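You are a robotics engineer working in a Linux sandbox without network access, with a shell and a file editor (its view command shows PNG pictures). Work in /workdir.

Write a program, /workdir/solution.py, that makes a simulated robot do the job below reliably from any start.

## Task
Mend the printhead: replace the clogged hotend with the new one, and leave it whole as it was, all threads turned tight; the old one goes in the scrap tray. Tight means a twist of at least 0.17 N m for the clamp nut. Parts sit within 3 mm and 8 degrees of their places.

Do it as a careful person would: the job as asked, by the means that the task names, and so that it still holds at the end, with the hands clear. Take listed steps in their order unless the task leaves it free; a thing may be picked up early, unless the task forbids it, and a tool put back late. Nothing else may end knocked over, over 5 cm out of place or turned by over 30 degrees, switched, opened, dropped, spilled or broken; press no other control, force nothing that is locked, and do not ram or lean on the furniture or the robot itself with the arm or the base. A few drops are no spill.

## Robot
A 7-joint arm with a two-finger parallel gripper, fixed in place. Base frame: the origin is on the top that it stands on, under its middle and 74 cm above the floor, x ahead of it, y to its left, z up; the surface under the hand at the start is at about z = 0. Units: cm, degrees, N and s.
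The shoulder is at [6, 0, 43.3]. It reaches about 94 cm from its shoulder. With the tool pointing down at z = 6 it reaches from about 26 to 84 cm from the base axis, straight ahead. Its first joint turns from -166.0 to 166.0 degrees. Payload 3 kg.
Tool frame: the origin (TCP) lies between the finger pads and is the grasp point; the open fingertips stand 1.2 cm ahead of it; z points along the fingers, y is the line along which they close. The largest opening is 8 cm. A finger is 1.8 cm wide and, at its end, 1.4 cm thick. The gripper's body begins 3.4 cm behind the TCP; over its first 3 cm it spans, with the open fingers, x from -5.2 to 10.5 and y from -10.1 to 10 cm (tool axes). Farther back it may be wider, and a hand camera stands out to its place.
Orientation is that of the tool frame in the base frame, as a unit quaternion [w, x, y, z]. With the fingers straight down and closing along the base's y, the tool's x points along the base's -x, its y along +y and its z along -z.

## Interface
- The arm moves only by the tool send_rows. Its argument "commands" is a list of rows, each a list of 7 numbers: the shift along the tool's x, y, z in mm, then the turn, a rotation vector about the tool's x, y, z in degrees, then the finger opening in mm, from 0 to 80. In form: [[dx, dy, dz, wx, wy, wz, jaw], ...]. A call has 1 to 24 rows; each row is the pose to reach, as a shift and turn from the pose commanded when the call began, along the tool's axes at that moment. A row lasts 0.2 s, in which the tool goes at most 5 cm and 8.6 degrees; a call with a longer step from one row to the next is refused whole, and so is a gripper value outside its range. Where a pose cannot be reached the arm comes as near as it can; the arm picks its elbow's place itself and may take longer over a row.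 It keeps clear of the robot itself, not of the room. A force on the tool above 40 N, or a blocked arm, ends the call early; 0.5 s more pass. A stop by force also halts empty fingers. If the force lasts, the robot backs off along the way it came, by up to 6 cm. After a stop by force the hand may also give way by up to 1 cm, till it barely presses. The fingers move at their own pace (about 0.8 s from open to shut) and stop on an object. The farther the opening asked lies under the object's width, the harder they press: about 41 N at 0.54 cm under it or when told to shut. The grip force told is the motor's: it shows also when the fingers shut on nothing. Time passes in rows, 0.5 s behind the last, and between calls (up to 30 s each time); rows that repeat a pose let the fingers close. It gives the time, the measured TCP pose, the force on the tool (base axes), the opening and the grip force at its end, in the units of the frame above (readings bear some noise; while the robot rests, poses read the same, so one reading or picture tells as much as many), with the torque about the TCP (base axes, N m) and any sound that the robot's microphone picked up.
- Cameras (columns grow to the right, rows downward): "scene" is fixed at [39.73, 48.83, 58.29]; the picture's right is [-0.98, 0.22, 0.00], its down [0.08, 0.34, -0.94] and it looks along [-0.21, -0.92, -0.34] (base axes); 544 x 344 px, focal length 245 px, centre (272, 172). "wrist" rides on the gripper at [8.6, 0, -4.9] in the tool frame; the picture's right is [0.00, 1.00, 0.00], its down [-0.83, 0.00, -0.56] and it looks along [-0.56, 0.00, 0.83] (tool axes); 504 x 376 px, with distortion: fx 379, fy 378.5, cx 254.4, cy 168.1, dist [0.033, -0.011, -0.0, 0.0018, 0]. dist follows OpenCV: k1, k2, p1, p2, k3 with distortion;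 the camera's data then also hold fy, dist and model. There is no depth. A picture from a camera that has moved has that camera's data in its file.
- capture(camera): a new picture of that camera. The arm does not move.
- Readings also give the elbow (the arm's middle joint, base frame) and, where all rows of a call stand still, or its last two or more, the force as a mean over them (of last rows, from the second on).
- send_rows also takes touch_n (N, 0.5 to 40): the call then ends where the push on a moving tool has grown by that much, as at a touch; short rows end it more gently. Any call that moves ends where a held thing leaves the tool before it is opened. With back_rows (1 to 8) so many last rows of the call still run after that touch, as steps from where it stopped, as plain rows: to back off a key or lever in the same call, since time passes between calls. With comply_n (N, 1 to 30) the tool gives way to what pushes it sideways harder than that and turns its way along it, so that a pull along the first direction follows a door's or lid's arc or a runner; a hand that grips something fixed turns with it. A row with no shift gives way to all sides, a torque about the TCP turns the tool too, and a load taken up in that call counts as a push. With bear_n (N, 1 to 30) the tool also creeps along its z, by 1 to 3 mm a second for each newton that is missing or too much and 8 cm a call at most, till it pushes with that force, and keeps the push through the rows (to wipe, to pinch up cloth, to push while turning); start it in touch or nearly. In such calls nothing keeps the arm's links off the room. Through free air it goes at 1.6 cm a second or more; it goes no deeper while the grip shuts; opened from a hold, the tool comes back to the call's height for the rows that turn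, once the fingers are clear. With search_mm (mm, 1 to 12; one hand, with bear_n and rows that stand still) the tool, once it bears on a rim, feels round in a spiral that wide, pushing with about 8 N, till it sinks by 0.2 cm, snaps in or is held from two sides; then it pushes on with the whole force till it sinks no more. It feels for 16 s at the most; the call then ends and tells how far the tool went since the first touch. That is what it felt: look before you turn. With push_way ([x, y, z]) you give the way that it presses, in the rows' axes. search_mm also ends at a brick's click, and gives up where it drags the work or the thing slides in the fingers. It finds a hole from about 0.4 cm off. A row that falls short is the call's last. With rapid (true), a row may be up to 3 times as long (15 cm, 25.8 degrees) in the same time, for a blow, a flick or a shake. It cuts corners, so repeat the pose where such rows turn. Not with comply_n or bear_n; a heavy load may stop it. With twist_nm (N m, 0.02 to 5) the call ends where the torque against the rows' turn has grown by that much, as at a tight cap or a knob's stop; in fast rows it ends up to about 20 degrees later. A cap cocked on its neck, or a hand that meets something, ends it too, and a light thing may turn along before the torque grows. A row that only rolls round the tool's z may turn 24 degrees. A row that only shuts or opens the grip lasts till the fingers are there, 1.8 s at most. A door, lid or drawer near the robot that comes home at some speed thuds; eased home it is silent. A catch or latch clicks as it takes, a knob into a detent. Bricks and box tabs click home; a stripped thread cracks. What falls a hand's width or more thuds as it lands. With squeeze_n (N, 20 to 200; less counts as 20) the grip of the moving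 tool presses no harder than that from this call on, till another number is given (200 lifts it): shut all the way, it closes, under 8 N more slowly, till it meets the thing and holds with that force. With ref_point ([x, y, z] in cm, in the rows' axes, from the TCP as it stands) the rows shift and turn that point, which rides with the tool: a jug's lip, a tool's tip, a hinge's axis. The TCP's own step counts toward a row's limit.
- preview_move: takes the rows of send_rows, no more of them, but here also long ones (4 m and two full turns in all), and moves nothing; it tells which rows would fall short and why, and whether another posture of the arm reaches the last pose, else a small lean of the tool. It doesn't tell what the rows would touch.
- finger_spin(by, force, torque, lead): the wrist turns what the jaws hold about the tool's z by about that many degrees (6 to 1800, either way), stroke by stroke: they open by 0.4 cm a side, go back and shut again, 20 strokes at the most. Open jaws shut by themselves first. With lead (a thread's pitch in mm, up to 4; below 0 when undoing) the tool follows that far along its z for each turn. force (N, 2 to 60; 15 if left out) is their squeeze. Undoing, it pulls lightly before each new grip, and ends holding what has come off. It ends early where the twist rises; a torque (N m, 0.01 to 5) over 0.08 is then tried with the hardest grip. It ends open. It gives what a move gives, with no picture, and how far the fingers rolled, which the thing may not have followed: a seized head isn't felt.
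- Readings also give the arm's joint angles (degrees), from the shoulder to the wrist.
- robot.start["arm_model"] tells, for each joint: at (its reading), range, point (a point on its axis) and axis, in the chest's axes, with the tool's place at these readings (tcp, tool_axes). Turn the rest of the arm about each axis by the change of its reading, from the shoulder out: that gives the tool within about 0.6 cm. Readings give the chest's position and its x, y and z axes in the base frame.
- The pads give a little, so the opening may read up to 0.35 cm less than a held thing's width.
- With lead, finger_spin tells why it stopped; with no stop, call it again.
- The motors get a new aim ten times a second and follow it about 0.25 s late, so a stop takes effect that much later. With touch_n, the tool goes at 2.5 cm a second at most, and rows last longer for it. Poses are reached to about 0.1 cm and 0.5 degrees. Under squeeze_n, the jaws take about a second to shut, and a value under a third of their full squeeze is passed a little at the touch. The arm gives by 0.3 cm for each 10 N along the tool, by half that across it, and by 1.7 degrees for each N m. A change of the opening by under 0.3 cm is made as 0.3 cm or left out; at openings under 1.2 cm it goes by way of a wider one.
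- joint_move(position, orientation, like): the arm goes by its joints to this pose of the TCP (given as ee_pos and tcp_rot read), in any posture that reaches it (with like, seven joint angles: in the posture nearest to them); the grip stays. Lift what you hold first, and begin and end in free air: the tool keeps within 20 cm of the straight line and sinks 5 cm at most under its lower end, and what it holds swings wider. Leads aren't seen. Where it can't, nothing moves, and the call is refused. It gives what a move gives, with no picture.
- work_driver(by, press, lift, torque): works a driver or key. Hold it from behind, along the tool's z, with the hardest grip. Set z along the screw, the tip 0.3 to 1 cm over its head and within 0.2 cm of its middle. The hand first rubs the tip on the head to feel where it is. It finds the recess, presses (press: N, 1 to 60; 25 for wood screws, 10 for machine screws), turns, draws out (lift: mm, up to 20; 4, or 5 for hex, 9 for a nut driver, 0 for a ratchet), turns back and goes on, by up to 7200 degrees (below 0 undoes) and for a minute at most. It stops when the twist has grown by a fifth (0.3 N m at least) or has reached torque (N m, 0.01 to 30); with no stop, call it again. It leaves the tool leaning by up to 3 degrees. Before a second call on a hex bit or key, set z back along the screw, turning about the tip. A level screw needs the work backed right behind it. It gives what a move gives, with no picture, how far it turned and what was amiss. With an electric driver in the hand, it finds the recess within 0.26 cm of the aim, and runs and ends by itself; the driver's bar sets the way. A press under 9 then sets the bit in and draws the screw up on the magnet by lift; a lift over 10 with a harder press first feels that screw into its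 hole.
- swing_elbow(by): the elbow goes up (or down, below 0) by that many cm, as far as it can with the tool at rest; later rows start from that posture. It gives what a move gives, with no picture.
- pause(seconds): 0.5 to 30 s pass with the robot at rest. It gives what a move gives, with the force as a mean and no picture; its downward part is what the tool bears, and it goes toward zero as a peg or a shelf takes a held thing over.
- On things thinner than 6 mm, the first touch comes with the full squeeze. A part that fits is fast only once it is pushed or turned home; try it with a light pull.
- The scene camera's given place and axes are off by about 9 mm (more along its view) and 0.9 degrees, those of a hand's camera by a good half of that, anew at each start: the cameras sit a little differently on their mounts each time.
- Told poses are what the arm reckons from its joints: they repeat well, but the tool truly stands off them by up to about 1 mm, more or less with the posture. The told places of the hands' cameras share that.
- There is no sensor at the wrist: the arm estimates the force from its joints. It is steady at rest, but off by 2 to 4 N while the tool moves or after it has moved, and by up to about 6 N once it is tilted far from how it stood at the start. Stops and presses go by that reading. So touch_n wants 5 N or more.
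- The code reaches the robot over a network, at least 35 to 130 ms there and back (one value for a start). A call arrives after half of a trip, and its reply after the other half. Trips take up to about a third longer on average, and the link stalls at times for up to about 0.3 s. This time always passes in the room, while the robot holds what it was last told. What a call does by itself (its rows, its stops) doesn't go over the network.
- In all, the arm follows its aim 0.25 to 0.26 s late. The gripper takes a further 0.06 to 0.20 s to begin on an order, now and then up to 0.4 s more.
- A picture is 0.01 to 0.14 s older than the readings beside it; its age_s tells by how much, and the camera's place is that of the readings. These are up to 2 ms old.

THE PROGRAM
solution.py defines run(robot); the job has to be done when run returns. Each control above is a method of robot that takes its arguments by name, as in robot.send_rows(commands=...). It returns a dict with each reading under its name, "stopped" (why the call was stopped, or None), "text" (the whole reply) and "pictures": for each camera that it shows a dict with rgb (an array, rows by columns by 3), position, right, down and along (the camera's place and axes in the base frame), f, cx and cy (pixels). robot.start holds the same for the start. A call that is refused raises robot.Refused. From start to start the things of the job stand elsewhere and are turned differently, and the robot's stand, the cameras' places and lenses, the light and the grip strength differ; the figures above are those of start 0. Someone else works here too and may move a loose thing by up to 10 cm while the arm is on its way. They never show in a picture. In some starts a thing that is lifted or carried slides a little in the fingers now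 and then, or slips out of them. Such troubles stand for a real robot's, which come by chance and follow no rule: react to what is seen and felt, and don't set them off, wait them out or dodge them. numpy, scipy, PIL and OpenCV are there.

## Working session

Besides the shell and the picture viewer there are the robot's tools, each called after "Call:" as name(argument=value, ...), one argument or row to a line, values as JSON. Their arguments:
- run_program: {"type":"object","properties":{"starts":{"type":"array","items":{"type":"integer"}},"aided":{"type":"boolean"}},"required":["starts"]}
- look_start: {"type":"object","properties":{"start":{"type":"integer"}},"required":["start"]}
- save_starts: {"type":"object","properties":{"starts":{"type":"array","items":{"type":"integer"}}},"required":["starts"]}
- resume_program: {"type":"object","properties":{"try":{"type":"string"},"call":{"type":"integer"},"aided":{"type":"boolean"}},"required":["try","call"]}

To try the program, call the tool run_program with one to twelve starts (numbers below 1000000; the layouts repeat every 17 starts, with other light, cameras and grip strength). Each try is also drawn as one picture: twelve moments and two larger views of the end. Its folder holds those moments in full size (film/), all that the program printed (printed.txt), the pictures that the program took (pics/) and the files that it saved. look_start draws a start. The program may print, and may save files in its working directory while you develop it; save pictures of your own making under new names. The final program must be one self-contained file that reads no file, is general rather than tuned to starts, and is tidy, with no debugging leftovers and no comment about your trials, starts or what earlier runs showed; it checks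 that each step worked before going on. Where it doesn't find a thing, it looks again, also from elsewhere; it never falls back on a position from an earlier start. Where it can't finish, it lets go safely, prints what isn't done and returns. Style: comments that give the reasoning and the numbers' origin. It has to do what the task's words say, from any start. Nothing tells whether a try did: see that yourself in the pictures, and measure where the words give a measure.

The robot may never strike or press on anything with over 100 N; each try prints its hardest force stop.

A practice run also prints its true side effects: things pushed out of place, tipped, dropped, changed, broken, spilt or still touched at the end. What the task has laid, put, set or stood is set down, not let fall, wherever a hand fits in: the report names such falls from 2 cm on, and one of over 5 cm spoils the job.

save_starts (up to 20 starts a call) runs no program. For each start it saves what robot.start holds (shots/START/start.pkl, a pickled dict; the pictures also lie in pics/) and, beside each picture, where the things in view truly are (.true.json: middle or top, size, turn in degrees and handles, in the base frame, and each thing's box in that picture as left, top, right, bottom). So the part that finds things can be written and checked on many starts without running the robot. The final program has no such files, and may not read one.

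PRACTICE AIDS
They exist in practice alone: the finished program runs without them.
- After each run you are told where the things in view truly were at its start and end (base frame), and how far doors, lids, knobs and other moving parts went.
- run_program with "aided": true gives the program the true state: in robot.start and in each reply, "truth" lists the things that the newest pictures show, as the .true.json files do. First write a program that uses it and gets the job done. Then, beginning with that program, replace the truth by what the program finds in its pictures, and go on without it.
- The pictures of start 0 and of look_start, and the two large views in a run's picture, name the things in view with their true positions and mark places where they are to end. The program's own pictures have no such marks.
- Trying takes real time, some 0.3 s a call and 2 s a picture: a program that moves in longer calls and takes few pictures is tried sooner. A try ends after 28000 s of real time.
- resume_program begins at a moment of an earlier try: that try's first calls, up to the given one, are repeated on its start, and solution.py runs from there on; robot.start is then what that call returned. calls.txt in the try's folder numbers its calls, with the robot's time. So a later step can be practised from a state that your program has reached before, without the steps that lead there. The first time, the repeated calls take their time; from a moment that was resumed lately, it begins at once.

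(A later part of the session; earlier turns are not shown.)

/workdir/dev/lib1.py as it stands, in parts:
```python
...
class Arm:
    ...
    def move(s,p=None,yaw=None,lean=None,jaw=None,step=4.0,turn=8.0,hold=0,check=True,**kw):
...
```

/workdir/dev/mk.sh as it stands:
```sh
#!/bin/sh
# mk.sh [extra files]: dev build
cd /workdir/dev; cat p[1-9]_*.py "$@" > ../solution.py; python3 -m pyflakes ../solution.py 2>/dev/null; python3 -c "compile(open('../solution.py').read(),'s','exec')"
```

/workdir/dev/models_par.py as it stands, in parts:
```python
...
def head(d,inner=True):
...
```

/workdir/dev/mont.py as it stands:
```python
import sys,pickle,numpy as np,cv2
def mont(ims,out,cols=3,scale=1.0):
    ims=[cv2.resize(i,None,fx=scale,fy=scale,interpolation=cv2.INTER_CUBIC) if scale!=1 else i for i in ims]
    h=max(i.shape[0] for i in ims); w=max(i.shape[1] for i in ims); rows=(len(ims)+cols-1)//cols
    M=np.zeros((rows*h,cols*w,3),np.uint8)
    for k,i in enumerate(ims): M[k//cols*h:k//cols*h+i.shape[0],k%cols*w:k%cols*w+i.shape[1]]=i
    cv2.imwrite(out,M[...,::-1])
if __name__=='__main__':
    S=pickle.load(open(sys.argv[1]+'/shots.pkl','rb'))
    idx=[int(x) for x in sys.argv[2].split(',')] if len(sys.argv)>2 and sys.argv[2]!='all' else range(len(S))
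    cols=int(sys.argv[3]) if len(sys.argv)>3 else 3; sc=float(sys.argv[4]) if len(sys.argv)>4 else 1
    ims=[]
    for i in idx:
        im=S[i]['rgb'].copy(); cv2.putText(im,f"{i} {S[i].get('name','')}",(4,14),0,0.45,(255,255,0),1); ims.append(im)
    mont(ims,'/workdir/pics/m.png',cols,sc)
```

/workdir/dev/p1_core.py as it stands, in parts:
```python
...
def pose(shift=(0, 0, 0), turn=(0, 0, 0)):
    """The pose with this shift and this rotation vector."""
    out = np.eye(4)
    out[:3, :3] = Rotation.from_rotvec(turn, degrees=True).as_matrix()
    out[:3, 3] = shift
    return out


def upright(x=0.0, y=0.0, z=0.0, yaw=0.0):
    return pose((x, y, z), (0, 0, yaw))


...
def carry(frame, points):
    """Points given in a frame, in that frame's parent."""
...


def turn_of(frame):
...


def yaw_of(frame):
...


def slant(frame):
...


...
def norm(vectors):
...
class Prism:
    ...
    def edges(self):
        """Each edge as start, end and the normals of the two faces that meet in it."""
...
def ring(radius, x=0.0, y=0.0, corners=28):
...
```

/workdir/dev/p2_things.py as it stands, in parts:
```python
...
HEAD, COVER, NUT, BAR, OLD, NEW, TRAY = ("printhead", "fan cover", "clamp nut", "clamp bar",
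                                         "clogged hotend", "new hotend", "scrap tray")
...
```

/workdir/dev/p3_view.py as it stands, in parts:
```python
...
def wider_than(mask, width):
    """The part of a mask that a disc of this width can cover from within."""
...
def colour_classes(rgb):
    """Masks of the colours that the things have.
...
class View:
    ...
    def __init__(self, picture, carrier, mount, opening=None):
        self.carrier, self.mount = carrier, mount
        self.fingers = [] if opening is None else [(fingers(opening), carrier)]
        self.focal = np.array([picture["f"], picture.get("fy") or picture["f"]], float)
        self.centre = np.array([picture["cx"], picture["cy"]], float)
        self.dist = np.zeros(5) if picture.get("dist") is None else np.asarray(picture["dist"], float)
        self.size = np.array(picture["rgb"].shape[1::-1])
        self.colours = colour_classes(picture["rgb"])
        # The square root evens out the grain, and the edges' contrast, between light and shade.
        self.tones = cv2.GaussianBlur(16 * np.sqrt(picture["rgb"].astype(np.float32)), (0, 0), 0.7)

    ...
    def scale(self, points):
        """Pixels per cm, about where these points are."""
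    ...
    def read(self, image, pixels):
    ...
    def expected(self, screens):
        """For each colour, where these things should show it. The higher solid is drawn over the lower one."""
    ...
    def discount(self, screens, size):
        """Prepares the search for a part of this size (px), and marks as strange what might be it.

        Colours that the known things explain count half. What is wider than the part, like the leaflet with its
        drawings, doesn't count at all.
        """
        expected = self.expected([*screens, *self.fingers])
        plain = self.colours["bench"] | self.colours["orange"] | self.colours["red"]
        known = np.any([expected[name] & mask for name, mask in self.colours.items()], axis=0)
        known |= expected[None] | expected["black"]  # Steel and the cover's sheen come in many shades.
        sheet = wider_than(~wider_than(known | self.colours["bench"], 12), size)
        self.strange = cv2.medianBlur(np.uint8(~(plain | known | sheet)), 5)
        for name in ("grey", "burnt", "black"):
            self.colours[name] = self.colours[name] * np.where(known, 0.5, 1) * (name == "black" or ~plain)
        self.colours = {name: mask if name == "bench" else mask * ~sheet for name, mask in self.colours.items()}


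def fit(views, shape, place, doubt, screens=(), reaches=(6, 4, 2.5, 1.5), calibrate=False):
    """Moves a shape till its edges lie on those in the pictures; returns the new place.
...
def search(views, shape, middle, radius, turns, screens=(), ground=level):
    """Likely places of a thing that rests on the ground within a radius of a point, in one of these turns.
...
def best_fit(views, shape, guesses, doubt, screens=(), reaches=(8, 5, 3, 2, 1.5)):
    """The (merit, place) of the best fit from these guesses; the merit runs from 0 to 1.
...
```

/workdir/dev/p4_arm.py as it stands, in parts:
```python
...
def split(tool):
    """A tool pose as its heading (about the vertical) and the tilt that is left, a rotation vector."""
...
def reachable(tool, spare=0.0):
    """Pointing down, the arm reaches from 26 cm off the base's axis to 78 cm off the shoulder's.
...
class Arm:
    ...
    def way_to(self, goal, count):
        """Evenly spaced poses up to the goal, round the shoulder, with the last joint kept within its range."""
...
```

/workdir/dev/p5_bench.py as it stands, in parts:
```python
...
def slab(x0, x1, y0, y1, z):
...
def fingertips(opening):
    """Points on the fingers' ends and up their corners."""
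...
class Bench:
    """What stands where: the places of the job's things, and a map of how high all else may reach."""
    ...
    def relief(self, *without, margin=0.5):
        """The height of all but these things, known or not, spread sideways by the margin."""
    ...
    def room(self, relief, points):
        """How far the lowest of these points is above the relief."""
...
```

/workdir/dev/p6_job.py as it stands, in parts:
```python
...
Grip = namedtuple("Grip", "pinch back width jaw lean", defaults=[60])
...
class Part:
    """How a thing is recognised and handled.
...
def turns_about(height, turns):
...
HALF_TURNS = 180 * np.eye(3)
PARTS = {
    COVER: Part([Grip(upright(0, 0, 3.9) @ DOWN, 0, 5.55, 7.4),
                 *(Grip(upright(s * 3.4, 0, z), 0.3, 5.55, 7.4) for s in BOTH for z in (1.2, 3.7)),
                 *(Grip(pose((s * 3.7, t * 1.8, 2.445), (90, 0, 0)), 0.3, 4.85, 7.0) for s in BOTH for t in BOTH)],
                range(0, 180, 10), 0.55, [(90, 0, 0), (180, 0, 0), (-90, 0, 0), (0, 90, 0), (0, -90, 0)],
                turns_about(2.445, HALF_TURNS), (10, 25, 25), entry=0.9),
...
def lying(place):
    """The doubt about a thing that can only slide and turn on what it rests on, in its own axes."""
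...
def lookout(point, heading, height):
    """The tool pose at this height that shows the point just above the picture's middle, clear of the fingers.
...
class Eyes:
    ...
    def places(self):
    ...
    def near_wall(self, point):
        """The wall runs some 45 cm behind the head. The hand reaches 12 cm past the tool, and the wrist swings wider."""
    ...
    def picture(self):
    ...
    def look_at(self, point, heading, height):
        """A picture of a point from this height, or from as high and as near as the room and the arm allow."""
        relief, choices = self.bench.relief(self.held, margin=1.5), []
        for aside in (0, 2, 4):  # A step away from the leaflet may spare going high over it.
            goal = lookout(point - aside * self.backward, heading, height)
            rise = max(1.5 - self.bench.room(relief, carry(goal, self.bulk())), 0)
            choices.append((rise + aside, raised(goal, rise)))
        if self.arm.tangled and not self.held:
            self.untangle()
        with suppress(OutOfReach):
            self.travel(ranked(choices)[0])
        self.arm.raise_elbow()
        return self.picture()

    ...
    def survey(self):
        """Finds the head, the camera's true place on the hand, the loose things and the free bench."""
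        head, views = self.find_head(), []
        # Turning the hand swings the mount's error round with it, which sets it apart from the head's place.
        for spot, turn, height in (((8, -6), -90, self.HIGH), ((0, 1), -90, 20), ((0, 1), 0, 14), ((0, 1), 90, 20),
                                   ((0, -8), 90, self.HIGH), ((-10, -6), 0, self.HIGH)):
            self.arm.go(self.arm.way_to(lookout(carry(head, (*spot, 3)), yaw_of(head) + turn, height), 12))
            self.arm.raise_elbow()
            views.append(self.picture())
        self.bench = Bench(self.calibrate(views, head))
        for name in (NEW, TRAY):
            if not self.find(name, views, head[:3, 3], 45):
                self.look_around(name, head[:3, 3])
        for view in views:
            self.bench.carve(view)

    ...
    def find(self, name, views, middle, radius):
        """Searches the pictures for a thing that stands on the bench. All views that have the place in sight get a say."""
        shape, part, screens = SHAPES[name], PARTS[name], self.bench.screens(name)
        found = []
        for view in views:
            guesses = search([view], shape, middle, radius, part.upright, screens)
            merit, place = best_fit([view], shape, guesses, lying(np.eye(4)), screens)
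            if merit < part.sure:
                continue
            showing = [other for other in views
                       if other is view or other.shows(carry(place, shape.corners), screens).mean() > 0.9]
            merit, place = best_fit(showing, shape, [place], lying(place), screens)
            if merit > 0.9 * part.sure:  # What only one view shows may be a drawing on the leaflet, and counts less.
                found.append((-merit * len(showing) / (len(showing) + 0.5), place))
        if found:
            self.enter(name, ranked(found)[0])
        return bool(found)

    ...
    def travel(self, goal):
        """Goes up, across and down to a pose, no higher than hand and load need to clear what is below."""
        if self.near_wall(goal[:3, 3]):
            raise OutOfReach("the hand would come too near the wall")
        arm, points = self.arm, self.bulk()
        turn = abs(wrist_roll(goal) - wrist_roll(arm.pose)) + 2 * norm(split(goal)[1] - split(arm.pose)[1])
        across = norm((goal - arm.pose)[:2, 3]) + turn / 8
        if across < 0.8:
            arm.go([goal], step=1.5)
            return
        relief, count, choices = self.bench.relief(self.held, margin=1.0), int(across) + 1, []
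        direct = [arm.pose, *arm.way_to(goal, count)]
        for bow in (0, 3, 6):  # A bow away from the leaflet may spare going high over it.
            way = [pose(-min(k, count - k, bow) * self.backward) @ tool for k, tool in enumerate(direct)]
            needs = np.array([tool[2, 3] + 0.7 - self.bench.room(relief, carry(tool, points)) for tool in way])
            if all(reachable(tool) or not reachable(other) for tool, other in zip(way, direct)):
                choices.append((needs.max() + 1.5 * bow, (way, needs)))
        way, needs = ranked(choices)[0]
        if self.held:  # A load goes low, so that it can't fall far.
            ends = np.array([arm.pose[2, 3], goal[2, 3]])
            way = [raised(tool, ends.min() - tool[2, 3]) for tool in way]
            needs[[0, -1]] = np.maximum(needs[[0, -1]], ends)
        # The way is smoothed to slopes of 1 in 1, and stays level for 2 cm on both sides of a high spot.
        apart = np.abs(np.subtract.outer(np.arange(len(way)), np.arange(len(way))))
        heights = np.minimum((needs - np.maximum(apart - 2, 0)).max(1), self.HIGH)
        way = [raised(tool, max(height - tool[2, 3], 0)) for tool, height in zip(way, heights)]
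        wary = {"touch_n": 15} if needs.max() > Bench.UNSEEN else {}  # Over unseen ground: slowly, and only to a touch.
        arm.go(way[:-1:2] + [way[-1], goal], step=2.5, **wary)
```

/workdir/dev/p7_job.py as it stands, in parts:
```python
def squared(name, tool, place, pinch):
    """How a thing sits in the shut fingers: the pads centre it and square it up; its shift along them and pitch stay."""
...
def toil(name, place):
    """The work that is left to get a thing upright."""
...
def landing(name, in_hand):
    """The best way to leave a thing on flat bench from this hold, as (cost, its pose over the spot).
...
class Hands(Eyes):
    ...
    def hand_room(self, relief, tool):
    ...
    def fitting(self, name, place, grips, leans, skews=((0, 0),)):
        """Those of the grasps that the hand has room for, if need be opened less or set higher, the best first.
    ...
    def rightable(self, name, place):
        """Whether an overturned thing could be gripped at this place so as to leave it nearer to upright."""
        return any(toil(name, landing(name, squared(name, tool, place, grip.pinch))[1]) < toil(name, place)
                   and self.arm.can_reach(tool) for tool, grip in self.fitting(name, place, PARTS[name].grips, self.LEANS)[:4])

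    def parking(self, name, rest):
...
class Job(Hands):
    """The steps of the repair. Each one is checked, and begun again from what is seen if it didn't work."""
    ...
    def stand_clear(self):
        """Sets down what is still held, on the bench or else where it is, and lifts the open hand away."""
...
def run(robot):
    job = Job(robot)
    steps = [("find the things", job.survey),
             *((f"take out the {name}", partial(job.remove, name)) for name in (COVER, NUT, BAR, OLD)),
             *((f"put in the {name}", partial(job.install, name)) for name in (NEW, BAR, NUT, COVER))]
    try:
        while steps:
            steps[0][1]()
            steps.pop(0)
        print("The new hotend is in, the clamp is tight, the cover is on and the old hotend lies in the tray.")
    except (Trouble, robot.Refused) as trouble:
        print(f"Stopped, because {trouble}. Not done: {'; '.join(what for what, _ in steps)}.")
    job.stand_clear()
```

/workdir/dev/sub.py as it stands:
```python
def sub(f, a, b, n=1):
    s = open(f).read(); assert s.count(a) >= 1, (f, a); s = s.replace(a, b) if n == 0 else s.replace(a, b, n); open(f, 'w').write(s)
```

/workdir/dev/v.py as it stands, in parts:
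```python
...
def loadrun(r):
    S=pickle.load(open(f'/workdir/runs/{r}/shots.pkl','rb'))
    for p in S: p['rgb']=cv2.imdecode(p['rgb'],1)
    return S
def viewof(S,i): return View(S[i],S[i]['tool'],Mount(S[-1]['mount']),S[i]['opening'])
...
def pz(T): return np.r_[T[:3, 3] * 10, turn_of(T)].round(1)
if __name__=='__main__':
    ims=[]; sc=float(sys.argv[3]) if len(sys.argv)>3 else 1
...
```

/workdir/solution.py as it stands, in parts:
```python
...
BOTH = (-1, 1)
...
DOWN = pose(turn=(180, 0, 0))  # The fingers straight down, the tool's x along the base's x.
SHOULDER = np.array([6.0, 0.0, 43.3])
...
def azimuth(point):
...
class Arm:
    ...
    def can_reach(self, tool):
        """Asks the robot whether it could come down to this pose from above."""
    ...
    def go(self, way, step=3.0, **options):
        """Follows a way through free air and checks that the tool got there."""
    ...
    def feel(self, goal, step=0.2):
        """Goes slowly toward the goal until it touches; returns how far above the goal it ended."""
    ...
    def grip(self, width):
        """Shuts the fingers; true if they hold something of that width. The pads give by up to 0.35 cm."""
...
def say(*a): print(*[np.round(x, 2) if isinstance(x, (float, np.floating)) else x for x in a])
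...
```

View /workdir/pics/m.png

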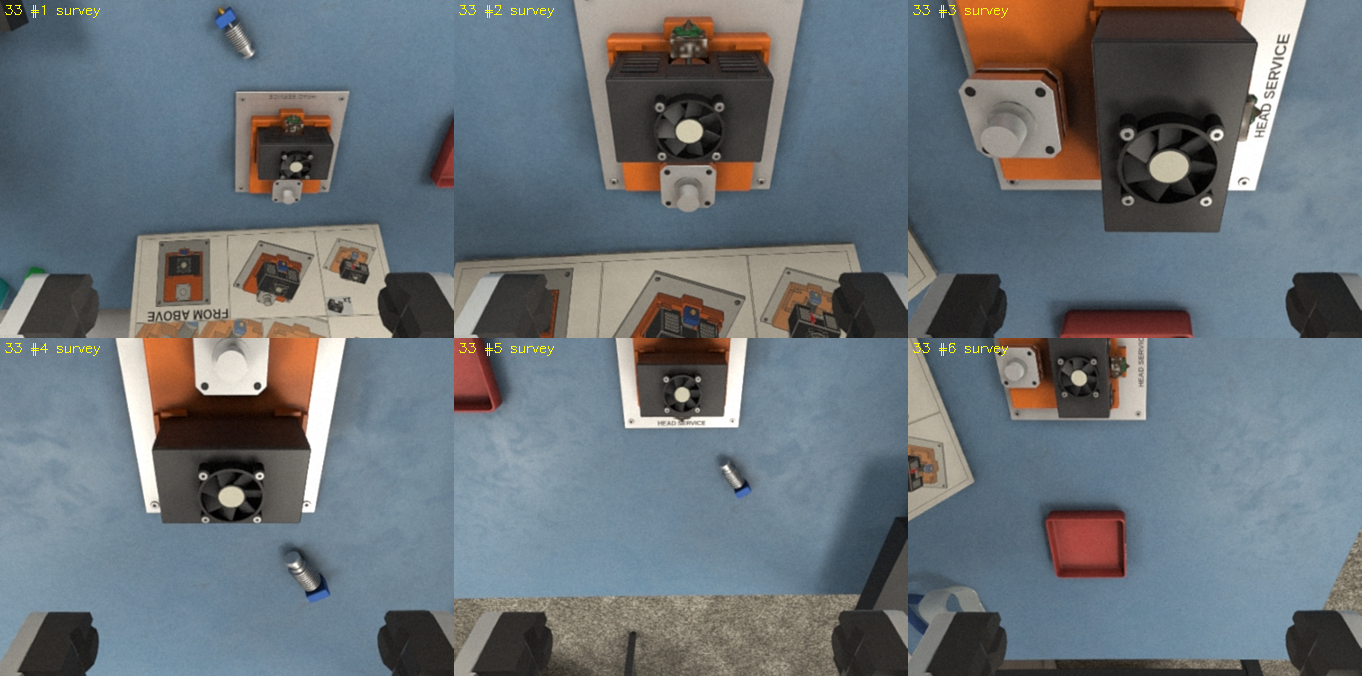

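```bash
cd /workdir/dev && python3 - <<'EOF'
from sub import sub
sub('p3_view.py', 'self.colours = colour_classes(picture["rgb"])', 'self.colours = self.all_colours = colour_classes(picture["rgb"])')
sub('p3_view.py', '''        expected = self.expected([*screens, *self.fingers])
        plain = self.colours["bench"] | self.colours["orange"] | self.colours["red"]
        known = np.any([expected[name] & mask for name, mask in self.colours.items()], axis=0)
        known |= expected[None] | expected["black"]  # Steel and the cover's sheen come in many shades.
        sheet = wider_than(~wider_than(known | self.colours["bench"], 12), size)
        self.strange = cv2.medianBlur(np.uint8(~(plain | known | sheet)), 5)
        for name in ("grey", "burnt", "black"):
            self.colours[name] = self.colours[name] * np.where(known, 0.5, 1) * (name == "black" or ~plain)
        self.colours = {name: mask if name == "bench" else mask * ~sheet for name, mask in self.colours.items()}
''', '''        expected, colours = self.expected([*screens, *self.fingers]), dict(self.all_colours)
        plain = colours["bench"] | colours["orange"] | colours["red"]
        known = np.any([expected[name] & mask for name, mask in colours.items()], axis=0)
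        known |= expected[None] | expected["black"]  # Steel and the cover's sheen come in many shades.
        sheet = wider_than(~wider_than(known | colours["bench"], 12), size)
        self.strange = cv2.medianBlur(np.uint8(~(plain | known | sheet)), 5)
        for name in ("grey", "burnt", "black"):
            colours[name] = colours[name] * np.where(known, 0.5, 1) * (name == "black" or ~plain)
        self.colours = {name: mask if name == "bench" else mask * ~sheet for name, mask in colours.items()}
''')
sub('p6_job.py', '''        found = []
        for view in views:
            guesses = search([view], shape, middle, radius, part.upright, screens)
            merit, place = best_fit([view], shape, guesses, lying(np.eye(4)), screens)
            if merit < part.sure:
                continue
''', '''        found = []
        for view in views:
            view.discount(screens, shape.size * view.scale(middle))
        for view in views:
            guesses = search([view], shape, middle, radius, part.upright, screens)
            merit, place = best_fit([view], shape, guesses, lying(np.eye(4)), screens)
            if merit < part.sure or self.near_wall(place[:3, 3]):
                continue
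''')
sub('p6_job.py', '''        relief, count, choices = self.bench.relief(self.held, margin=1.0), int(across) + 1, []
        direct = [arm.pose, *arm.way_to(goal, count)]
        for bow in (0, 3, 6):  # A bow away from the leaflet may spare going high over it.
            way = [pose(-min(k, count - k, bow) * self.backward) @ tool for k, tool in enumerate(direct)]
            needs = np.array([tool[2, 3] + 0.7 - self.bench.room(relief, carry(tool, points)) for tool in way])
            if all(reachable(tool) or not reachable(other) for tool, other in zip(way, direct)):
                choices.append((needs.max() + 1.5 * bow, (way, needs)))
''', '''        count, choices = int(across) + 1, []
        direct = [arm.pose, *arm.way_to(goal, count)]
        reliefs = {margin: self.bench.relief(self.held, margin=margin) for margin in (1.0, 0.4)}
        for bow, margin in product((0, 3, 6), reliefs):  # A bow away from the leaflet may spare going high over it.
            way = [pose(-min(k, count - k, bow) * self.backward) @ tool for k, tool in enumerate(direct)]
            needs = np.array([tool[2, 3] + 0.7 - self.bench.room(reliefs[margin], carry(tool, points)) for tool in way])
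            if all(reachable(tool) or not reachable(other) for tool, other in zip(way, direct)):
                choices.append((needs.max() + 1.5 * bow + 6 * (margin < 1), (way, needs)))
''')
EOF
cat > sv.py <<'EOF'
import sys, os
exec(open('v.py').read().split("if __name__")[0])
for r in sys.argv[1:]:
    r = os.path.basename(r.rstrip('/'))
    if not os.path.exists(f'/workdir/runs/{r}/shots.pkl'): continue
    S = loadrun(r)
    first = [i for i, q in enumerate(S) if q['places']]
    if not first: continue
    first = first[0]; P = S[first]['places']; H = P[HEAD]
    if TRAY not in P or NEW not in P: print(r, 'looked around'); continue
    views = [viewof(S, i) for i in range(first - 6, first)]
    j = Job.__new__(Job); j.bench = Bench(H); out = []
    for n in (NEW, TRAY):
        ok = j.find(n, views, H[:3, 3], 45)
        out.append(round(float(norm((j.places[n] - P[n])[:3, 3])), 1) if ok else None)
    print(r[-3:], out, end='; ', flush=True)
EOF
(python3 sv.py ../runs/038_* ../runs/034_* > sv1.txt 2>&1 &) ; python3 sv.py ../runs/031_* ../runs/029_*  > sv2.txt 2>&1; sleep 20; cat sv1.txt; echo; cat sv2.txt
```

```text
119 [0.0, 0.0]; 123 [0.0, 0.0]; 125 [0.0, 0.0]; 126 [0.0, 0.0]; 128 [0.0, 0.0]; 129 [0.0, 0.0]; 130 [0.0, 0.0]; 131 [0.0, 0.0]; 132 [0.0, 0.0]; 133 [52.3, 0.0]; 134 [0.0, 0.0]; 135 [0.0, 0.0]; 124 [0.0, 0.0]; 125 [0.0, 0.0]; 126 [0.0, 0.0]; 128 [0.0, 0.0]; 129 [0.0, 0.0]; 130 [0.0, 0.0]; 131 [0.0, 0.0]; 132 [0.0, 0.0]; 133 [0.0, 0.0]; 134 [0.0, 0.0]; 135 [0.0, 0.0]; 
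112 [0.0, 0.0]; 113 [0.0, 0.0]; 114 [0.0, 0.0]; 115 [0.0, 0.0]; 116 [0.0, 0.0]; 117 [0.0, 0.0]; 118 [0.0, 0.0]; 119 [0.0, 0.0]; 120 [0.0, 0.0]; 121 [0.0, 0.0]; 122 [0.0, 0.0]; 123 [0.0, 0.0]; 100 [0.0, 0.0]; 101 [0.0, 0.0]; 102 [0.0, 0.0]; 103 [0.0, 0.0]; 104 [0.0, 0.0]; 105 [0.0, 0.0]; 106 [0.0, 0.0]; 107 [0.0, 0.0]; 108 [0.0, 0.0]; 109 [0.0, 0.0]; 110 [0.0, 0.0]; 111 [0.0, 0.0]; 
```

```bash
cd /workdir/dev && mkdir -p old5 && cp p[1-7]_*.py old5/ && ls && awk 'length > 120 {print FILENAME": "FNR": "length": "$0}' p[1-9]_*.py; ./mk.sh; python3 - <<'EOF'
import ast, re, collections
src = open('/workdir/solution.py').read(); t = ast.parse(src)
names = collections.Counter(re.findall(r'[A-Za-z_]\w*', re.sub(r'#.*', '', src)))
for n in ast.walk(t):
    if isinstance(n, (ast.FunctionDef, ast.ClassDef)) and names[n.name] < 2: print('unused def', n.name)
    if isinstance(n, ast.FunctionDef):
        loads = {x.id for x in ast.walk(n) if isinstance(x, ast.Name) and isinstance(x.ctx, ast.Load)}
        for x in ast.walk(n):
            if isinstance(x, ast.Name) and isinstance(x.ctx, ast.Store) and x.id not in loads and x.id != '_': print('unused local', n.name, x.id)
        for a in n.args.args:
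            if a.arg not in loads and a.arg != 'self': print('unused arg', n.name, a.arg)
loads = {x.attr for x in ast.walk(t) if isinstance(x, ast.Attribute) and isinstance(x.ctx, ast.Load)}
print({x.attr for x in ast.walk(t) if isinstance(x, ast.Attribute) and isinstance(x.ctx, ast.Store)} - loads)
loads = {x.id for x in ast.walk(t) if isinstance(x, ast.Name) and isinstance(x.ctx, ast.Load)} | loads
print({x.id for x in ast.walk(t) if isinstance(x, ast.Name) and isinstance(x.ctx, ast.Store)} - loads)
EOF
head -20 /workdir/solution.py; wc /workdir/solution.py
```

```text
ba.py
blind.py
bm.py
cal.pkl
chk.py
dbg.py
dims.pkl
dims.py
e1.py
e10.py
e11.py
e12.py
e13.py
e14.py
e15.py
e2.py
e3.py
e4.py
e5.py
e6.py
e7.py
e8.py
e9.py
ed.py
ev
evl.py
geo.py
hint.py
hint2.py
j.py
keep_solution.py
lib0.py
lib1.py
m0.npy
m1.npy
mk.sh
mkev.py
models_par.py
mont.py
old
old2
old3
old4
old5
oth.py
p1_core.py
p2_things.py
p3_view.py
p4_arm.py
p5_bench.py
p6_job.py
p7_job.py
probe.py
r2.py
rect.py
show.py
sim.py
sim1.py
slip.py
sub.py
sv.py
sv1.txt
sv2.txt
t0.py
t1.py
t10.py
t11.py
t2.py
t3.py
t4.py
t5.py
t6.py
t7.py
t8.py
t9.py
tw.py
v.py
why.py
x1.py
p3_view.py: 312: 122:     """The two spots where all views best show something of about the thing's size that the known things don't explain."""
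p5_bench.py: 14: 123:                   slab(-4.5, 4.5, -10.1, 10.1, -6.4)[::3], *(np.c_[ring(7), np.full(28, z)] for z in range(-12, -29, -4))])
p6_job.py: 44: 123:     return Part([Grip(upright(0, y, 1.1, -90) @ DOWN, 0.8, 2.08, jaw) for y in (0.4, 1.3, -1.96)], range(0, 360, 10), sure,
p6_job.py: 64: 131:                Grip(pose((0, 0, 0.5), (90, 0, 0)), 0.8, 1.0, 3.0), *(Grip(upright(s * 2.6, 0, 0.7), 0.8, 1.5, 3.0) for s in BOTH)],
p6_job.py: 144: 121:         """The wall runs some 45 cm behind the head. The hand reaches 12 cm past the tool, and the wrist swings wider."""
p6_job.py: 243: 123:         """Searches the pictures for a thing that stands on the bench. All views that have the place in sight get a say."""
p6_job.py: 285: 122:         """Pictures from high up, with the spots that they aim at: over the middle, then of the bench ever farther off."""
p6_job.py: 287: 127:                  for turn in azimuth(self.places[HEAD][:3, 3]) + np.arange(-75, 76, 25) for out in (38, 66) if abs(turn) < 150]
p6_job.py: 314: 122:         """Looks near a spot for a part at any height and slant. One picture leaves its distance open; three settle it."""
p7_job.py: 4: 121:     """How a thing sits in the shut fingers: the pads centre it and square it up; its shift along them and pitch stay."""
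p7_job.py: 83: 129:                     rise = max(0.1 - self.bench.room(near, carry(start, fingertips(jaw))), 0.15 - self.hand_room(wide, start), 0)
p7_job.py: 93: 122:                 cost = (norm(turn_of(in_hand @ part.hold)) / 180 + abs(lean) / 25 + abs(roll) / 12 + abs(roll + slope) / 7
p7_job.py: 109: 124:         square = slant(self.places[name]) < 3 and abs(self.arm.pose[:3, 1] @ (self.places[name] @ grip.pinch)[:3, 1]) > 0.99
p7_job.py: 132: 122:         places = [fit([view], shape, tool @ upright(x) @ self.in_hand, doubt, screens, (8, 5, 3, 2, 1.5)) for x in shifts]
p7_job.py: 222: 127:                    and self.arm.can_reach(tool) for tool, grip in self.fitting(name, place, PARTS[name].grips, self.LEANS)[:4])
unused def run
set()
{'_'}
from collections import namedtuple
from contextlib import suppress
from functools import partial
from itertools import cycle, product

import cv2
import numpy as np
from scipy.spatial.transform import Rotation

# ------------------------------------------------------------------- poses
# A pose is a 4 x 4 matrix. Lengths are in cm and angles in degrees.

UP = np.array([0.0, 0.0, 1.0])


def pose(shift=(0, 0, 0), turn=(0, 0, 0)):
    """The pose with this shift and this rotation vector."""
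    out = np.eye(4)
    out[:3, :3] = Rotation.from_rotvec(turn, degrees=True).as_matrix()
    out[:3, 3] = shift
 1823 12035 94473 /workdir/solution.py
```

```bash
cd /workdir/dev && python3 - <<'EOF'
from sub import sub
s = open('p1_core.py').read()
open('p1_core.py', 'w').write('''"""Mends the printhead: cover, nut, bar and clogged hotend come off; new hotend, bar, nut and cover go on.

The things are known as solid models. They are found in the wrist camera's pictures by colour, and placed to a
fraction of a millimetre by fitting the models' edges. The last millimetres of each move are made by feel. Every
step is checked; a part that has been moved, has slid or has fallen is looked for, set upright and gripped anew.
"""

''' + s)
sub('p3_view.py', '''"""The two spots where all views best show something of about the thing's size that the known things don't explain."""''',
    '''"""The two spots where the views best show something of about this size that the known things don't explain."""''')
sub('p5_bench.py', '''                  slab(-4.5, 4.5, -10.1, 10.1, -6.4)[::3], *(np.c_[ring(7), np.full(28, z)] for z in range(-12, -29, -4))])''',
    '''                  slab(-4.5, 4.5, -10.1, 10.1, -6.4)[::3],
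                  *(np.c_[ring(7), np.full(28, z)] for z in range(-12, -29, -4))])''')
sub('p6_job.py', '''    return Part([Grip(upright(0, y, 1.1, -90) @ DOWN, 0.8, 2.08, jaw) for y in (0.4, 1.3, -1.96)], range(0, 360, 10), sure,
                twins=turns_about(1.1, [(0, 90, 0), (0, 180, 0), (0, -90, 0)]), entry=2.0)''',
'''    return Part([Grip(upright(0, y, 1.1, -90) @ DOWN, 0.8, 2.08, jaw) for y in (0.4, 1.3, -1.96)],
                range(0, 360, 10), sure, twins=turns_about(1.1, [(0, 90, 0), (0, 180, 0), (0, -90, 0)]), entry=2.0)''')
sub('p6_job.py', '''               Grip(pose((0, 0, 0.5), (90, 0, 0)), 0.8, 1.0, 3.0), *(Grip(upright(s * 2.6, 0, 0.7), 0.8, 1.5, 3.0) for s in BOTH)],
              range(0, 180, 10), 0.45, [(90, 0, 0)], turns_about(0.5, HALF_TURNS),
              (np.inf, 25, 0), entry=2.1),''', '''               Grip(pose((0, 0, 0.5), (90, 0, 0)), 0.8, 1.0, 3.0),
               *(Grip(upright(s * 2.6, 0, 0.7), 0.8, 1.5, 3.0) for s in BOTH)],
              range(0, 180, 10), 0.45, [(90, 0, 0)], turns_about(0.5, HALF_TURNS), (np.inf, 25, 0), entry=2.1),''')
sub('p6_job.py', '''"""The wall runs some 45 cm behind the head. The hand reaches 12 cm past the tool, and the wrist swings wider."""''',
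    '''"""The wall runs some 45 cm behind the head. The hand reaches 12 cm past the tool; the wrist swings wider."""''')
sub('p6_job.py', '''"""Searches the pictures for a thing that stands on the bench. All views that have the place in sight get a say."""''',
    '''"""Searches the pictures for a thing that stands on the bench. All views that show the place get a say."""''')
sub('p6_job.py', '''        """Pictures from high up, with the spots that they aim at: over the middle, then of the bench ever farther off."""
        spots = [carry(upright(*SHOULDER[:2], 0, turn), (out, 0, 0))
                 for turn in azimuth(self.places[HEAD][:3, 3]) + np.arange(-75, 76, 25) for out in (38, 66) if abs(turn) < 150]
''', '''        """Pictures from high up, with the spots that they aim at: the middle, then the bench ever farther off."""
        turns = [turn for turn in azimuth(self.places[HEAD][:3, 3]) + np.arange(-75, 76, 25) if abs(turn) < 150]
        spots = [carry(upright(*SHOULDER[:2], 0, turn), (out, 0, 0)) for turn in turns for out in (38, 66)]
''')
sub('p6_job.py', '''"""Looks near a spot for a part at any height and slant. One picture leaves its distance open; three settle it."""''',
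    '''"""Looks near a spot for a part at any height and slant. One picture leaves its distance open, three don't."""''')
sub('p6_job.py', '''            self.arm.go(self.arm.way_to(lookout(carry(head, (*spot, 3)), yaw_of(head) + turn, height), 12))
''', '''            with suppress(OutOfReach):
                self.arm.go(self.arm.way_to(lookout(carry(head, (*spot, 3)), yaw_of(head) + turn, height), 12))
''')
sub('p7_job.py', '''"""How a thing sits in the shut fingers: the pads centre it and square it up; its shift along them and pitch stay."""''',
    '''"""How a thing sits in the shut fingers: the pads centre and square it; its pitch and shift along them stay."""''')
sub('p7_job.py', '''                    rise = max(0.1 - self.bench.room(near, carry(start, fingertips(jaw))), 0.15 - self.hand_room(wide, start), 0)
''', '''                    rise = max(0.1 - self.bench.room(near, carry(start, fingertips(jaw))),
                               0.15 - self.hand_room(wide, start), 0)
''')
sub('p7_job.py', '''                cost = (norm(turn_of(in_hand @ part.hold)) / 180 + abs(lean) / 25 + abs(roll) / 12 + abs(roll + slope) / 7
                        + 2 * (grip is not part.grips[0]) + 2 * (jaw < grip.jaw) + 4 * (rise + abs(shift))
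                        + landing(name, in_hand)[0])
''', '''                # The costs only rank the grasps; 1 stands for about one more move.
                cost = (norm(turn_of(in_hand @ part.hold)) / 180 + abs(lean) / 25 + abs(roll) / 12
                        + abs(roll + slope) / 7 + 2 * (grip is not part.grips[0]) + 2 * (jaw < grip.jaw)
                        + 4 * (rise + abs(shift)) + landing(name, in_hand)[0])
''')
sub('p7_job.py', '''        square = slant(self.places[name]) < 3 and abs(self.arm.pose[:3, 1] @ (self.places[name] @ grip.pinch)[:3, 1]) > 0.99
''', '''        line = (self.places[name] @ grip.pinch)[:3, 1]
        square = slant(self.places[name]) < 3 and abs(self.arm.pose[:3, 1] @ line) > 0.99
''')
sub('p7_job.py', '''        places = [fit([view], shape, tool @ upright(x) @ self.in_hand, doubt, screens, (8, 5, 3, 2, 1.5)) for x in shifts]
''', '''        places = [fit([view], shape, tool @ upright(shift) @ self.in_hand, doubt, screens, (8, 5, 3, 2, 1.5))
                  for shift in shifts]
''')
sub('p7_job.py', '''        return any(toil(name, landing(name, squared(name, tool, place, grip.pinch))[1]) < toil(name, place)
                   and self.arm.can_reach(tool) for tool, grip in self.fitting(name, place, PARTS[name].grips, self.LEANS)[:4])
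''', '''        grasps = self.fitting(name, place, PARTS[name].grips, self.LEANS)[:4]
        return any(toil(name, landing(name, squared(name, tool, place, grip.pinch))[1]) < toil(name, place)
                   and self.arm.can_reach(tool) for tool, grip in grasps)
''')
sub('p7_job.py', '''        print(f"Stopped, because {trouble}. Not done: {'; '.join(what for what, _ in steps)}.")
    job.stand_clear()''', '''        print(f"Stopped, because {trouble}. Not done: {'; '.join(what for what, _ in steps)}.")
    finally:
        job.stand_clear()''')
EOF
./mk.sh; awk 'length > 120 {print FNR": "length}' ../solution.py; grep -n -i -E "\b(trial|start [0-9]|earlier run|debug|TODO|truth|pickle|open\()" ../solution.py; grep -n -B3 -A1 "^class Job\|^def squared" ../solution.py; python3 -c "
import runpy; runpy.run_path('/workdir/solution.py'); print('ok')"
```

```text
1305-        arm.go(way[:-1:2] + [way[-1], goal], step=2.5, **wary)
1306-
1307-
1308:def squared(name, tool, place, pinch):
1309-    """How a thing sits in the shut fingers: the pads centre and square it; its pitch and shift along them stay."""
--
1598-        self.find_fallen(name)
1599-
1600-
1601:class Job(Hands):
1602-    """The steps of the repair. Each one is checked, and begun again from what is seen if it didn't work."""
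ok
```

Call:
run_program(
  starts=[306,307,308,309,310,311,312,313,314,315,316,317],
)

```text
start 306: the program ran to its end; ended at 804 s after 258 calls; force stops 0; side effects: none; picture: runs/039_start306/film.png
truly, at the start (base frame, cm): new hotend middle [42.4, -30.0, 1.1], turned -142.0 degrees; fan cover middle [55.0, -32.0, 5.1], turned 180.0 degrees; clogged hotend middle [55.0, -30.4, 3.3], turned 180.0 degrees; scrap tray top [84.0, -34.0, 0.4], turned 180.0 degrees; printhead leaflet middle [61.9, -54.9, 13.3], turned -173.0 degrees
truly, at the end (base frame, cm): new hotend middle [55.0, -30.3, 3.3], turned 180.0 degrees; fan cover middle [55.0, -32.0, 5.1], turned 180.0 degrees; clogged hotend middle [82.6, -34.0, 1.5], turned 23.0 degrees; scrap tray top [84.0, -34.1, 0.4], turned -180.0 degrees; printhead leaflet middle [61.9, -54.9, 13.3], turned -173.0 degrees; scrap tray middle [84.0, -34.1, 1.3], turned -180.0 degrees
The new hotend is in, the clamp is tight, the cover is on and the old hotend lies in the tray.

start 307: the program ran to its end; ended at 872 s after 264 calls; force stops 0; side effects: none; picture: runs/039_start307/film.png
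truly, at the start (base frame, cm): new hotend middle [21.2, 36.5, 1.1], turned -114.0 degrees; fan cover middle [22.0, 50.0, 5.1], turned -90.0 degrees; clogged hotend middle [20.4, 50.0, 3.3], turned -90.0 degrees; scrap tray top [24.0, 79.0, 0.4], turned -90.0 degrees; printhead leaflet middle [44.3, 42.5, 13.3], turned -100.0 degrees; test cube middle [56.0, 10.0, 1.3], turned -70.0 degrees; test cube middle [53.0, 4.0, 1.3], turned -25.0 degrees
truly, at the end (base frame, cm): new hotend middle [20.4, 49.9, 3.3], turned -90.0 degrees; fan cover middle [22.0, 50.0, 5.1], turned -90.0 degrees; clogged hotend middle [23.8, 77.1, 1.5], turned 166.0 degrees; scrap tray top [24.0, 79.0, 0.4], turned -90.0 degrees; printhead leaflet middle [44.3, 42.5, 13.3], turned -100.0 degrees; scrap tray middle [24.0, 79.0, 1.3], turned -90.0 degrees
The new hotend is in, the clamp is tight, the cover is on and the old hotend lies in the tray.

start 308: the program ran to its end; ended at 699 s after 206 calls; force stops 0; side effects: none; picture: runs/039_start308/film.png
truly, at the start (base frame, cm): new hotend middle [25.3, 31.4, 1.1], turned -117.0 degrees; fan cover middle [40.3, 37.5, 5.1], turned -135.0 degrees; clogged hotend middle [39.1, 38.7, 3.3], turned -135.0 degrees; scrap tray top [62.2, 56.6, 0.4], turned -135.0 degrees; printhead leaflet middle [66.4, 25.1, 13.3], turned -124.0 degrees
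truly, at the end (base frame, cm): new hotend middle [39.1, 38.6, 3.3], turned -135.0 degrees; fan cover middle [40.3, 37.5, 5.1], turned -135.0 degrees; clogged hotend middle [61.8, 55.4, 1.5], turned 134.0 degrees; scrap tray top [62.3, 56.6, 0.4], turned -135.0 degrees; printhead leaflet middle [66.4, 25.1, 13.3], turned -124.0 degrees; scrap tray middle [62.3, 56.6, 1.3], turned -135.0 degrees
The new hotend is in, the clamp is tight, the cover is on and the old hotend lies in the tray.

start 309: the program ran to its end; ended at 690 s after 200 calls; force stops 0; side effects: none; picture: runs/039_start309/film.png
truly, at the start (base frame, cm): new hotend middle [50.1, 10.0, 1.1], turned -108.0 degrees; fan cover middle [61.5, 16.3, 5.1], turned -135.0 degrees; clogged hotend middle [60.3, 17.4, 3.3], turned -135.0 degrees; scrap tray top [83.4, 35.4, 0.4], turned -135.0 degrees; test cube middle [50.9, -38.2, 1.3], turned -70.0 degrees; test cube middle [57.3, -36.1, 1.3], turned -115.0 degrees; printed pot middle [46.7, -48.1, 3.5], turned -135.0 degrees; printhead leaflet middle [73.3, -10.5, 13.3], turned -137.0 degrees
truly, at the end (base frame, cm): new hotend middle [60.3, 17.5, 3.3], turned -135.0 degrees; fan cover middle [61.5, 16.3, 5.1], turned -135.0 degrees; clogged hotend middle [82.1, 35.2, 1.5], turned 111.0 degrees; scrap tray top [83.4, 35.4, 0.4], turned -135.0 degrees; printhead leaflet middle [73.3, -10.5, 13.3], turned -137.0 degrees; scrap tray middle [83.4, 35.4, 1.3], turned -135.0 degrees
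The new hotend is in, the clamp is tight, the cover is on and the old hotend lies in the tray.

start 310: the program ran to its end; ended at 691 s after 198 calls; force stops 0; side effects: none; picture: runs/039_start310/film.png
truly, at the start (base frame, cm): new hotend middle [21.7, 36.8, 1.1], turned -59.0 degrees; fan cover middle [27.0, 50.0, 5.1], turned -90.0 degrees; clogged hotend middle [25.4, 50.0, 3.3], turned -90.0 degrees; scrap tray top [29.0, 79.0, 0.4], turned -90.0 degrees; test cube middle [61.0, 10.0, 1.3], turned -70.0 degrees; test cube middle [58.0, 4.0, 1.3], turned -25.0 degrees; printhead leaflet middle [55.2, 56.4, 13.3], turned -95.0 degrees
truly, at the end (base frame, cm): new hotend middle [25.4, 50.0, 3.3], turned -90.0 degrees; fan cover middle [27.0, 50.0, 5.1], turned -90.0 degrees; clogged hotend middle [28.6, 77.1, 1.5], turned 163.0 degrees; scrap tray top [29.0, 79.0, 0.4], turned -90.0 degrees; printhead leaflet middle [55.2, 56.4, 13.3], turned -95.0 degrees; scrap tray middle [29.0, 79.0, 1.3], turned -90.0 degrees
The new hotend is in, the clamp is tight, the cover is on and the old hotend lies in the tray.

start 311: the program ran to its end; ended at 907 s after 297 calls; force stops 0; side effects: none; picture: runs/039_start311/film.png
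truly, at the start (base frame, cm): new hotend middle [44.7, 3.7, 1.1], turned -161.0 degrees; fan cover middle [54.4, 16.3, 5.1], turned -135.0 degrees; clogged hotend middle [53.3, 17.4, 3.3], turned -135.0 degrees; scrap tray top [76.4, 35.4, 0.4], turned -135.0 degrees; test cube middle [50.2, -36.1, 1.3], turned -115.0 degrees; test cube middle [43.8, -38.2, 1.3], turned -70.0 degrees; printed pot middle [39.6, -48.1, 3.5], turned -135.0 degrees; printhead leaflet middle [73.5, -4.3, 13.3], turned -126.0 degrees
truly, at the end (base frame, cm): new hotend middle [53.2, 17.5, 3.3], turned 45.0 degrees; fan cover middle [54.4, 16.3, 5.1], turned -135.0 degrees; clogged hotend middle [75.4, 34.5, 1.5], turned 73.0 degrees; scrap tray top [76.4, 35.4, 0.4], turned -135.0 degrees; printhead leaflet middle [73.5, -4.3, 13.3], turned -126.0 degrees; scrap tray middle [76.4, 35.4, 1.3], turned -135.0 degrees
The new hotend is in, the clamp is tight, the cover is on and the old hotend lies in the tray.

start 312: the program ran to its end; ended at 676 s after 199 calls; force stops 0; side effects: none; picture: runs/039_start312/film.png
truly, at the start (base frame, cm): new hotend middle [37.2, 5.8, 1.1], turned -117.0 degrees; fan cover middle [54.4, 16.3, 5.1], turned -135.0 degrees; clogged hotend middle [53.3, 17.4, 3.3], turned -135.0 degrees; scrap tray top [76.4, 35.4, 0.4], turned -135.0 degrees
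truly, at the end (base frame, cm): new hotend middle [53.3, 17.4, 3.3], turned -135.0 degrees; fan cover middle [54.4, 16.3, 5.1], turned -135.0 degrees; clogged hotend middle [75.3, 34.7, 1.5], turned 69.0 degrees; scrap tray top [76.4, 35.4, 0.4], turned -135.0 degrees; printhead leaflet middle [65.6, -3.8, 13.3], turned -140.0 degrees; scrap tray middle [76.4, 35.4, 1.3], turned -135.0 degrees
The new hotend is in, the clamp is tight, the cover is on and the old hotend lies in the tray.

start 313: the program ran to its end; ended at 700 s after 200 calls; force stops 0; side effects: none; picture: runs/039_start313/film.png
truly, at the start (base frame, cm): new hotend middle [43.7, 12.0, 1.1], turned -122.0 degrees; fan cover middle [58.0, 19.8, 5.1], turned -135.0 degrees; clogged hotend middle [56.8, 21.0, 3.3], turned -135.0 degrees; scrap tray top [79.9, 38.9, 0.4], turned -135.0 degrees
truly, at the end (base frame, cm): new hotend middle [56.8, 21.0, 3.3], turned -135.0 degrees; fan cover middle [58.0, 19.8, 5.1], turned -135.0 degrees; clogged hotend middle [78.2, 37.3, 1.5], turned 115.0 degrees; scrap tray top [79.9, 38.9, 0.4], turned -135.0 degrees; printhead leaflet middle [74.5, 0.4, 13.3], turned -149.0 degrees; scrap tray middle [79.9, 38.9, 1.3], turned -135.0 degrees
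The new hotend is in, the clamp is tight, the cover is on and the old hotend lies in the tray.

start 314: the program ran to its end; ended at 829 s after 261 calls; force stops 0; side effects: none; picture: runs/039_start314/film.png
truly, at the start (base frame, cm): new hotend middle [28.2, -31.0, 1.1], turned 155.0 degrees; fan cover middle [50.0, -22.0, 5.1], turned 180.0 degrees; clogged hotend middle [50.0, -20.4, 3.3], turned 180.0 degrees; scrap tray top [79.0, -24.0, 0.4], turned 180.0 degrees
truly, at the end (base frame, cm): new hotend middle [50.0, -20.4, 3.3], turned -180.0 degrees; fan cover middle [50.0, -22.0, 5.1], turned -180.0 degrees; clogged hotend middle [78.2, -23.9, 1.5], turned 27.0 degrees; scrap tray top [79.1, -24.0, 0.4], turned 180.0 degrees; printhead leaflet middle [54.6, -48.9, 13.3], turned -172.0 degrees; scrap tray middle [79.1, -24.0, 1.3], turned 180.0 degrees
The new hotend is in, the clamp is tight, the cover is on and the old hotend lies in the tray.

start 315: the program ran to its end; ended at 721 s after 218 calls; force stops 0; side effects: none; picture: runs/039_start315/film.png
truly, at the start (base frame, cm): new hotend middle [35.0, -9.3, 1.1], turned -163.0 degrees; fan cover middle [47.4, 9.2, 5.1], turned -135.0 degrees; clogged hotend middle [46.2, 10.4, 3.3], turned -135.0 degrees; scrap tray top [69.3, 28.3, 0.4], turned -135.0 degrees; printhead leaflet middle [58.7, -12.8, 13.3], turned -130.0 degrees; test cube middle [43.1, -43.1, 1.3], turned -115.0 degrees; test cube middle [36.8, -45.2, 1.3], turned -70.0 degrees
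truly, at the end (base frame, cm): new hotend middle [46.3, 10.4, 3.3], turned -135.0 degrees; fan cover middle [47.4, 9.2, 5.1], turned -135.0 degrees; clogged hotend middle [69.2, 27.9, 1.5], turned -111.0 degrees; scrap tray top [69.4, 28.3, 0.4], turned -135.0 degrees; printhead leaflet middle [58.7, -12.8, 13.3], turned -130.0 degrees; scrap tray middle [69.4, 28.3, 1.3], turned -135.0 degrees
The new hotend is in, the clamp is tight, the cover is on and the old hotend lies in the tray.

start 316: the program ran to its end; ended at 708 s after 215 calls; force stops 0; side effects: none; picture: runs/039_start316/film.png
truly, at the start (base frame, cm): new hotend middle [28.4, 4.9, 1.1], turned -155.0 degrees; fan cover middle [47.4, 9.2, 5.1], turned -135.0 degrees; clogged hotend middle [46.2, 10.4, 3.3], turned -135.0 degrees; scrap tray top [69.3, 28.3, 0.4], turned -135.0 degrees
truly, at the end (base frame, cm): new hotend middle [46.2, 10.4, 3.3], turned -135.0 degrees; fan cover middle [47.4, 9.2, 5.1], turned -135.0 degrees; clogged hotend middle [69.3, 28.0, 1.5], turned -111.0 degrees; scrap tray top [69.4, 28.3, 0.4], turned -135.0 degrees; printhead leaflet middle [62.9, -6.8, 13.3], turned -138.0 degrees; scrap tray middle [69.4, 28.3, 1.3], turned -135.0 degrees
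The new hotend is in, the clamp is tight, the cover is on and the old hotend lies in the tray.

start 317: the program ran to its end; ended at 692 s after 205 calls; force stops 0; side effects: none; picture: runs/039_start317/film.png
truly, at the start (base frame, cm): new hotend middle [11.2, -30.4, 1.1], turned 172.0 degrees; fan cover middle [16.3, -47.4, 5.1], turned 135.0 degrees; scrap tray top [35.4, -69.3, 0.4], turned 135.0 degrees
truly, at the end (base frame, cm): new hotend middle [17.4, -46.2, 3.3], turned 135.0 degrees; fan cover middle [16.3, -47.4, 5.1], turned 135.0 degrees; clogged hotend middle [35.3, -69.2, 1.5], turned -21.0 degrees; scrap tray top [35.4, -69.3, 0.4], turned 135.0 degrees; printhead leaflet middle [-2.0, -74.3, 13.3], turned 134.0 degrees; scrap tray middle [35.4, -69.3, 1.3], turned 135.0 degrees
The new hotend is in, the clamp is tight, the cover is on and the old hotend lies in the tray.
```

```bash
cd /workdir/runs && cmp 039_start306/solution.py ../solution.py && echo same; for s in 306 307 311 312 314; do echo $s $(ls 039_start$s/pics/*wrist.png | wc -l) $(grep -c finger_spin 039_start$s/calls.txt); done; cd ../dev; python3 - <<'EOF'
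import cv2, glob, numpy as np
from mont import mont
ims=[]
for s in range(306,318):
    f=sorted(glob.glob(f'/workdir/runs/039_start{s}/pics/*wrist.png'))[-1]
    im=cv2.resize(cv2.imread(f)[...,::-1],(336,250)); cv2.putText(im,str(s),(4,14),0,0.5,(255,255,0),1); ims.append(im)
mont(ims,'/workdir/pics/m.png',4)
ims=[]
for k,f in enumerate(sorted(glob.glob('/workdir/runs/039_start311/pics/*wrist.png'))):
    im=cv2.resize(cv2.imread(f)[...,::-1],(168,125)); cv2.putText(im,str(k),(2,12),0,0.45,(255,255,0),1); ims.append(im)
mont(ims,'/workdir/pics/m2.png',9)
EOF
```

```text
same
306 65 6
307 59 6
311 71 6
312 47 6
314 64 6
```

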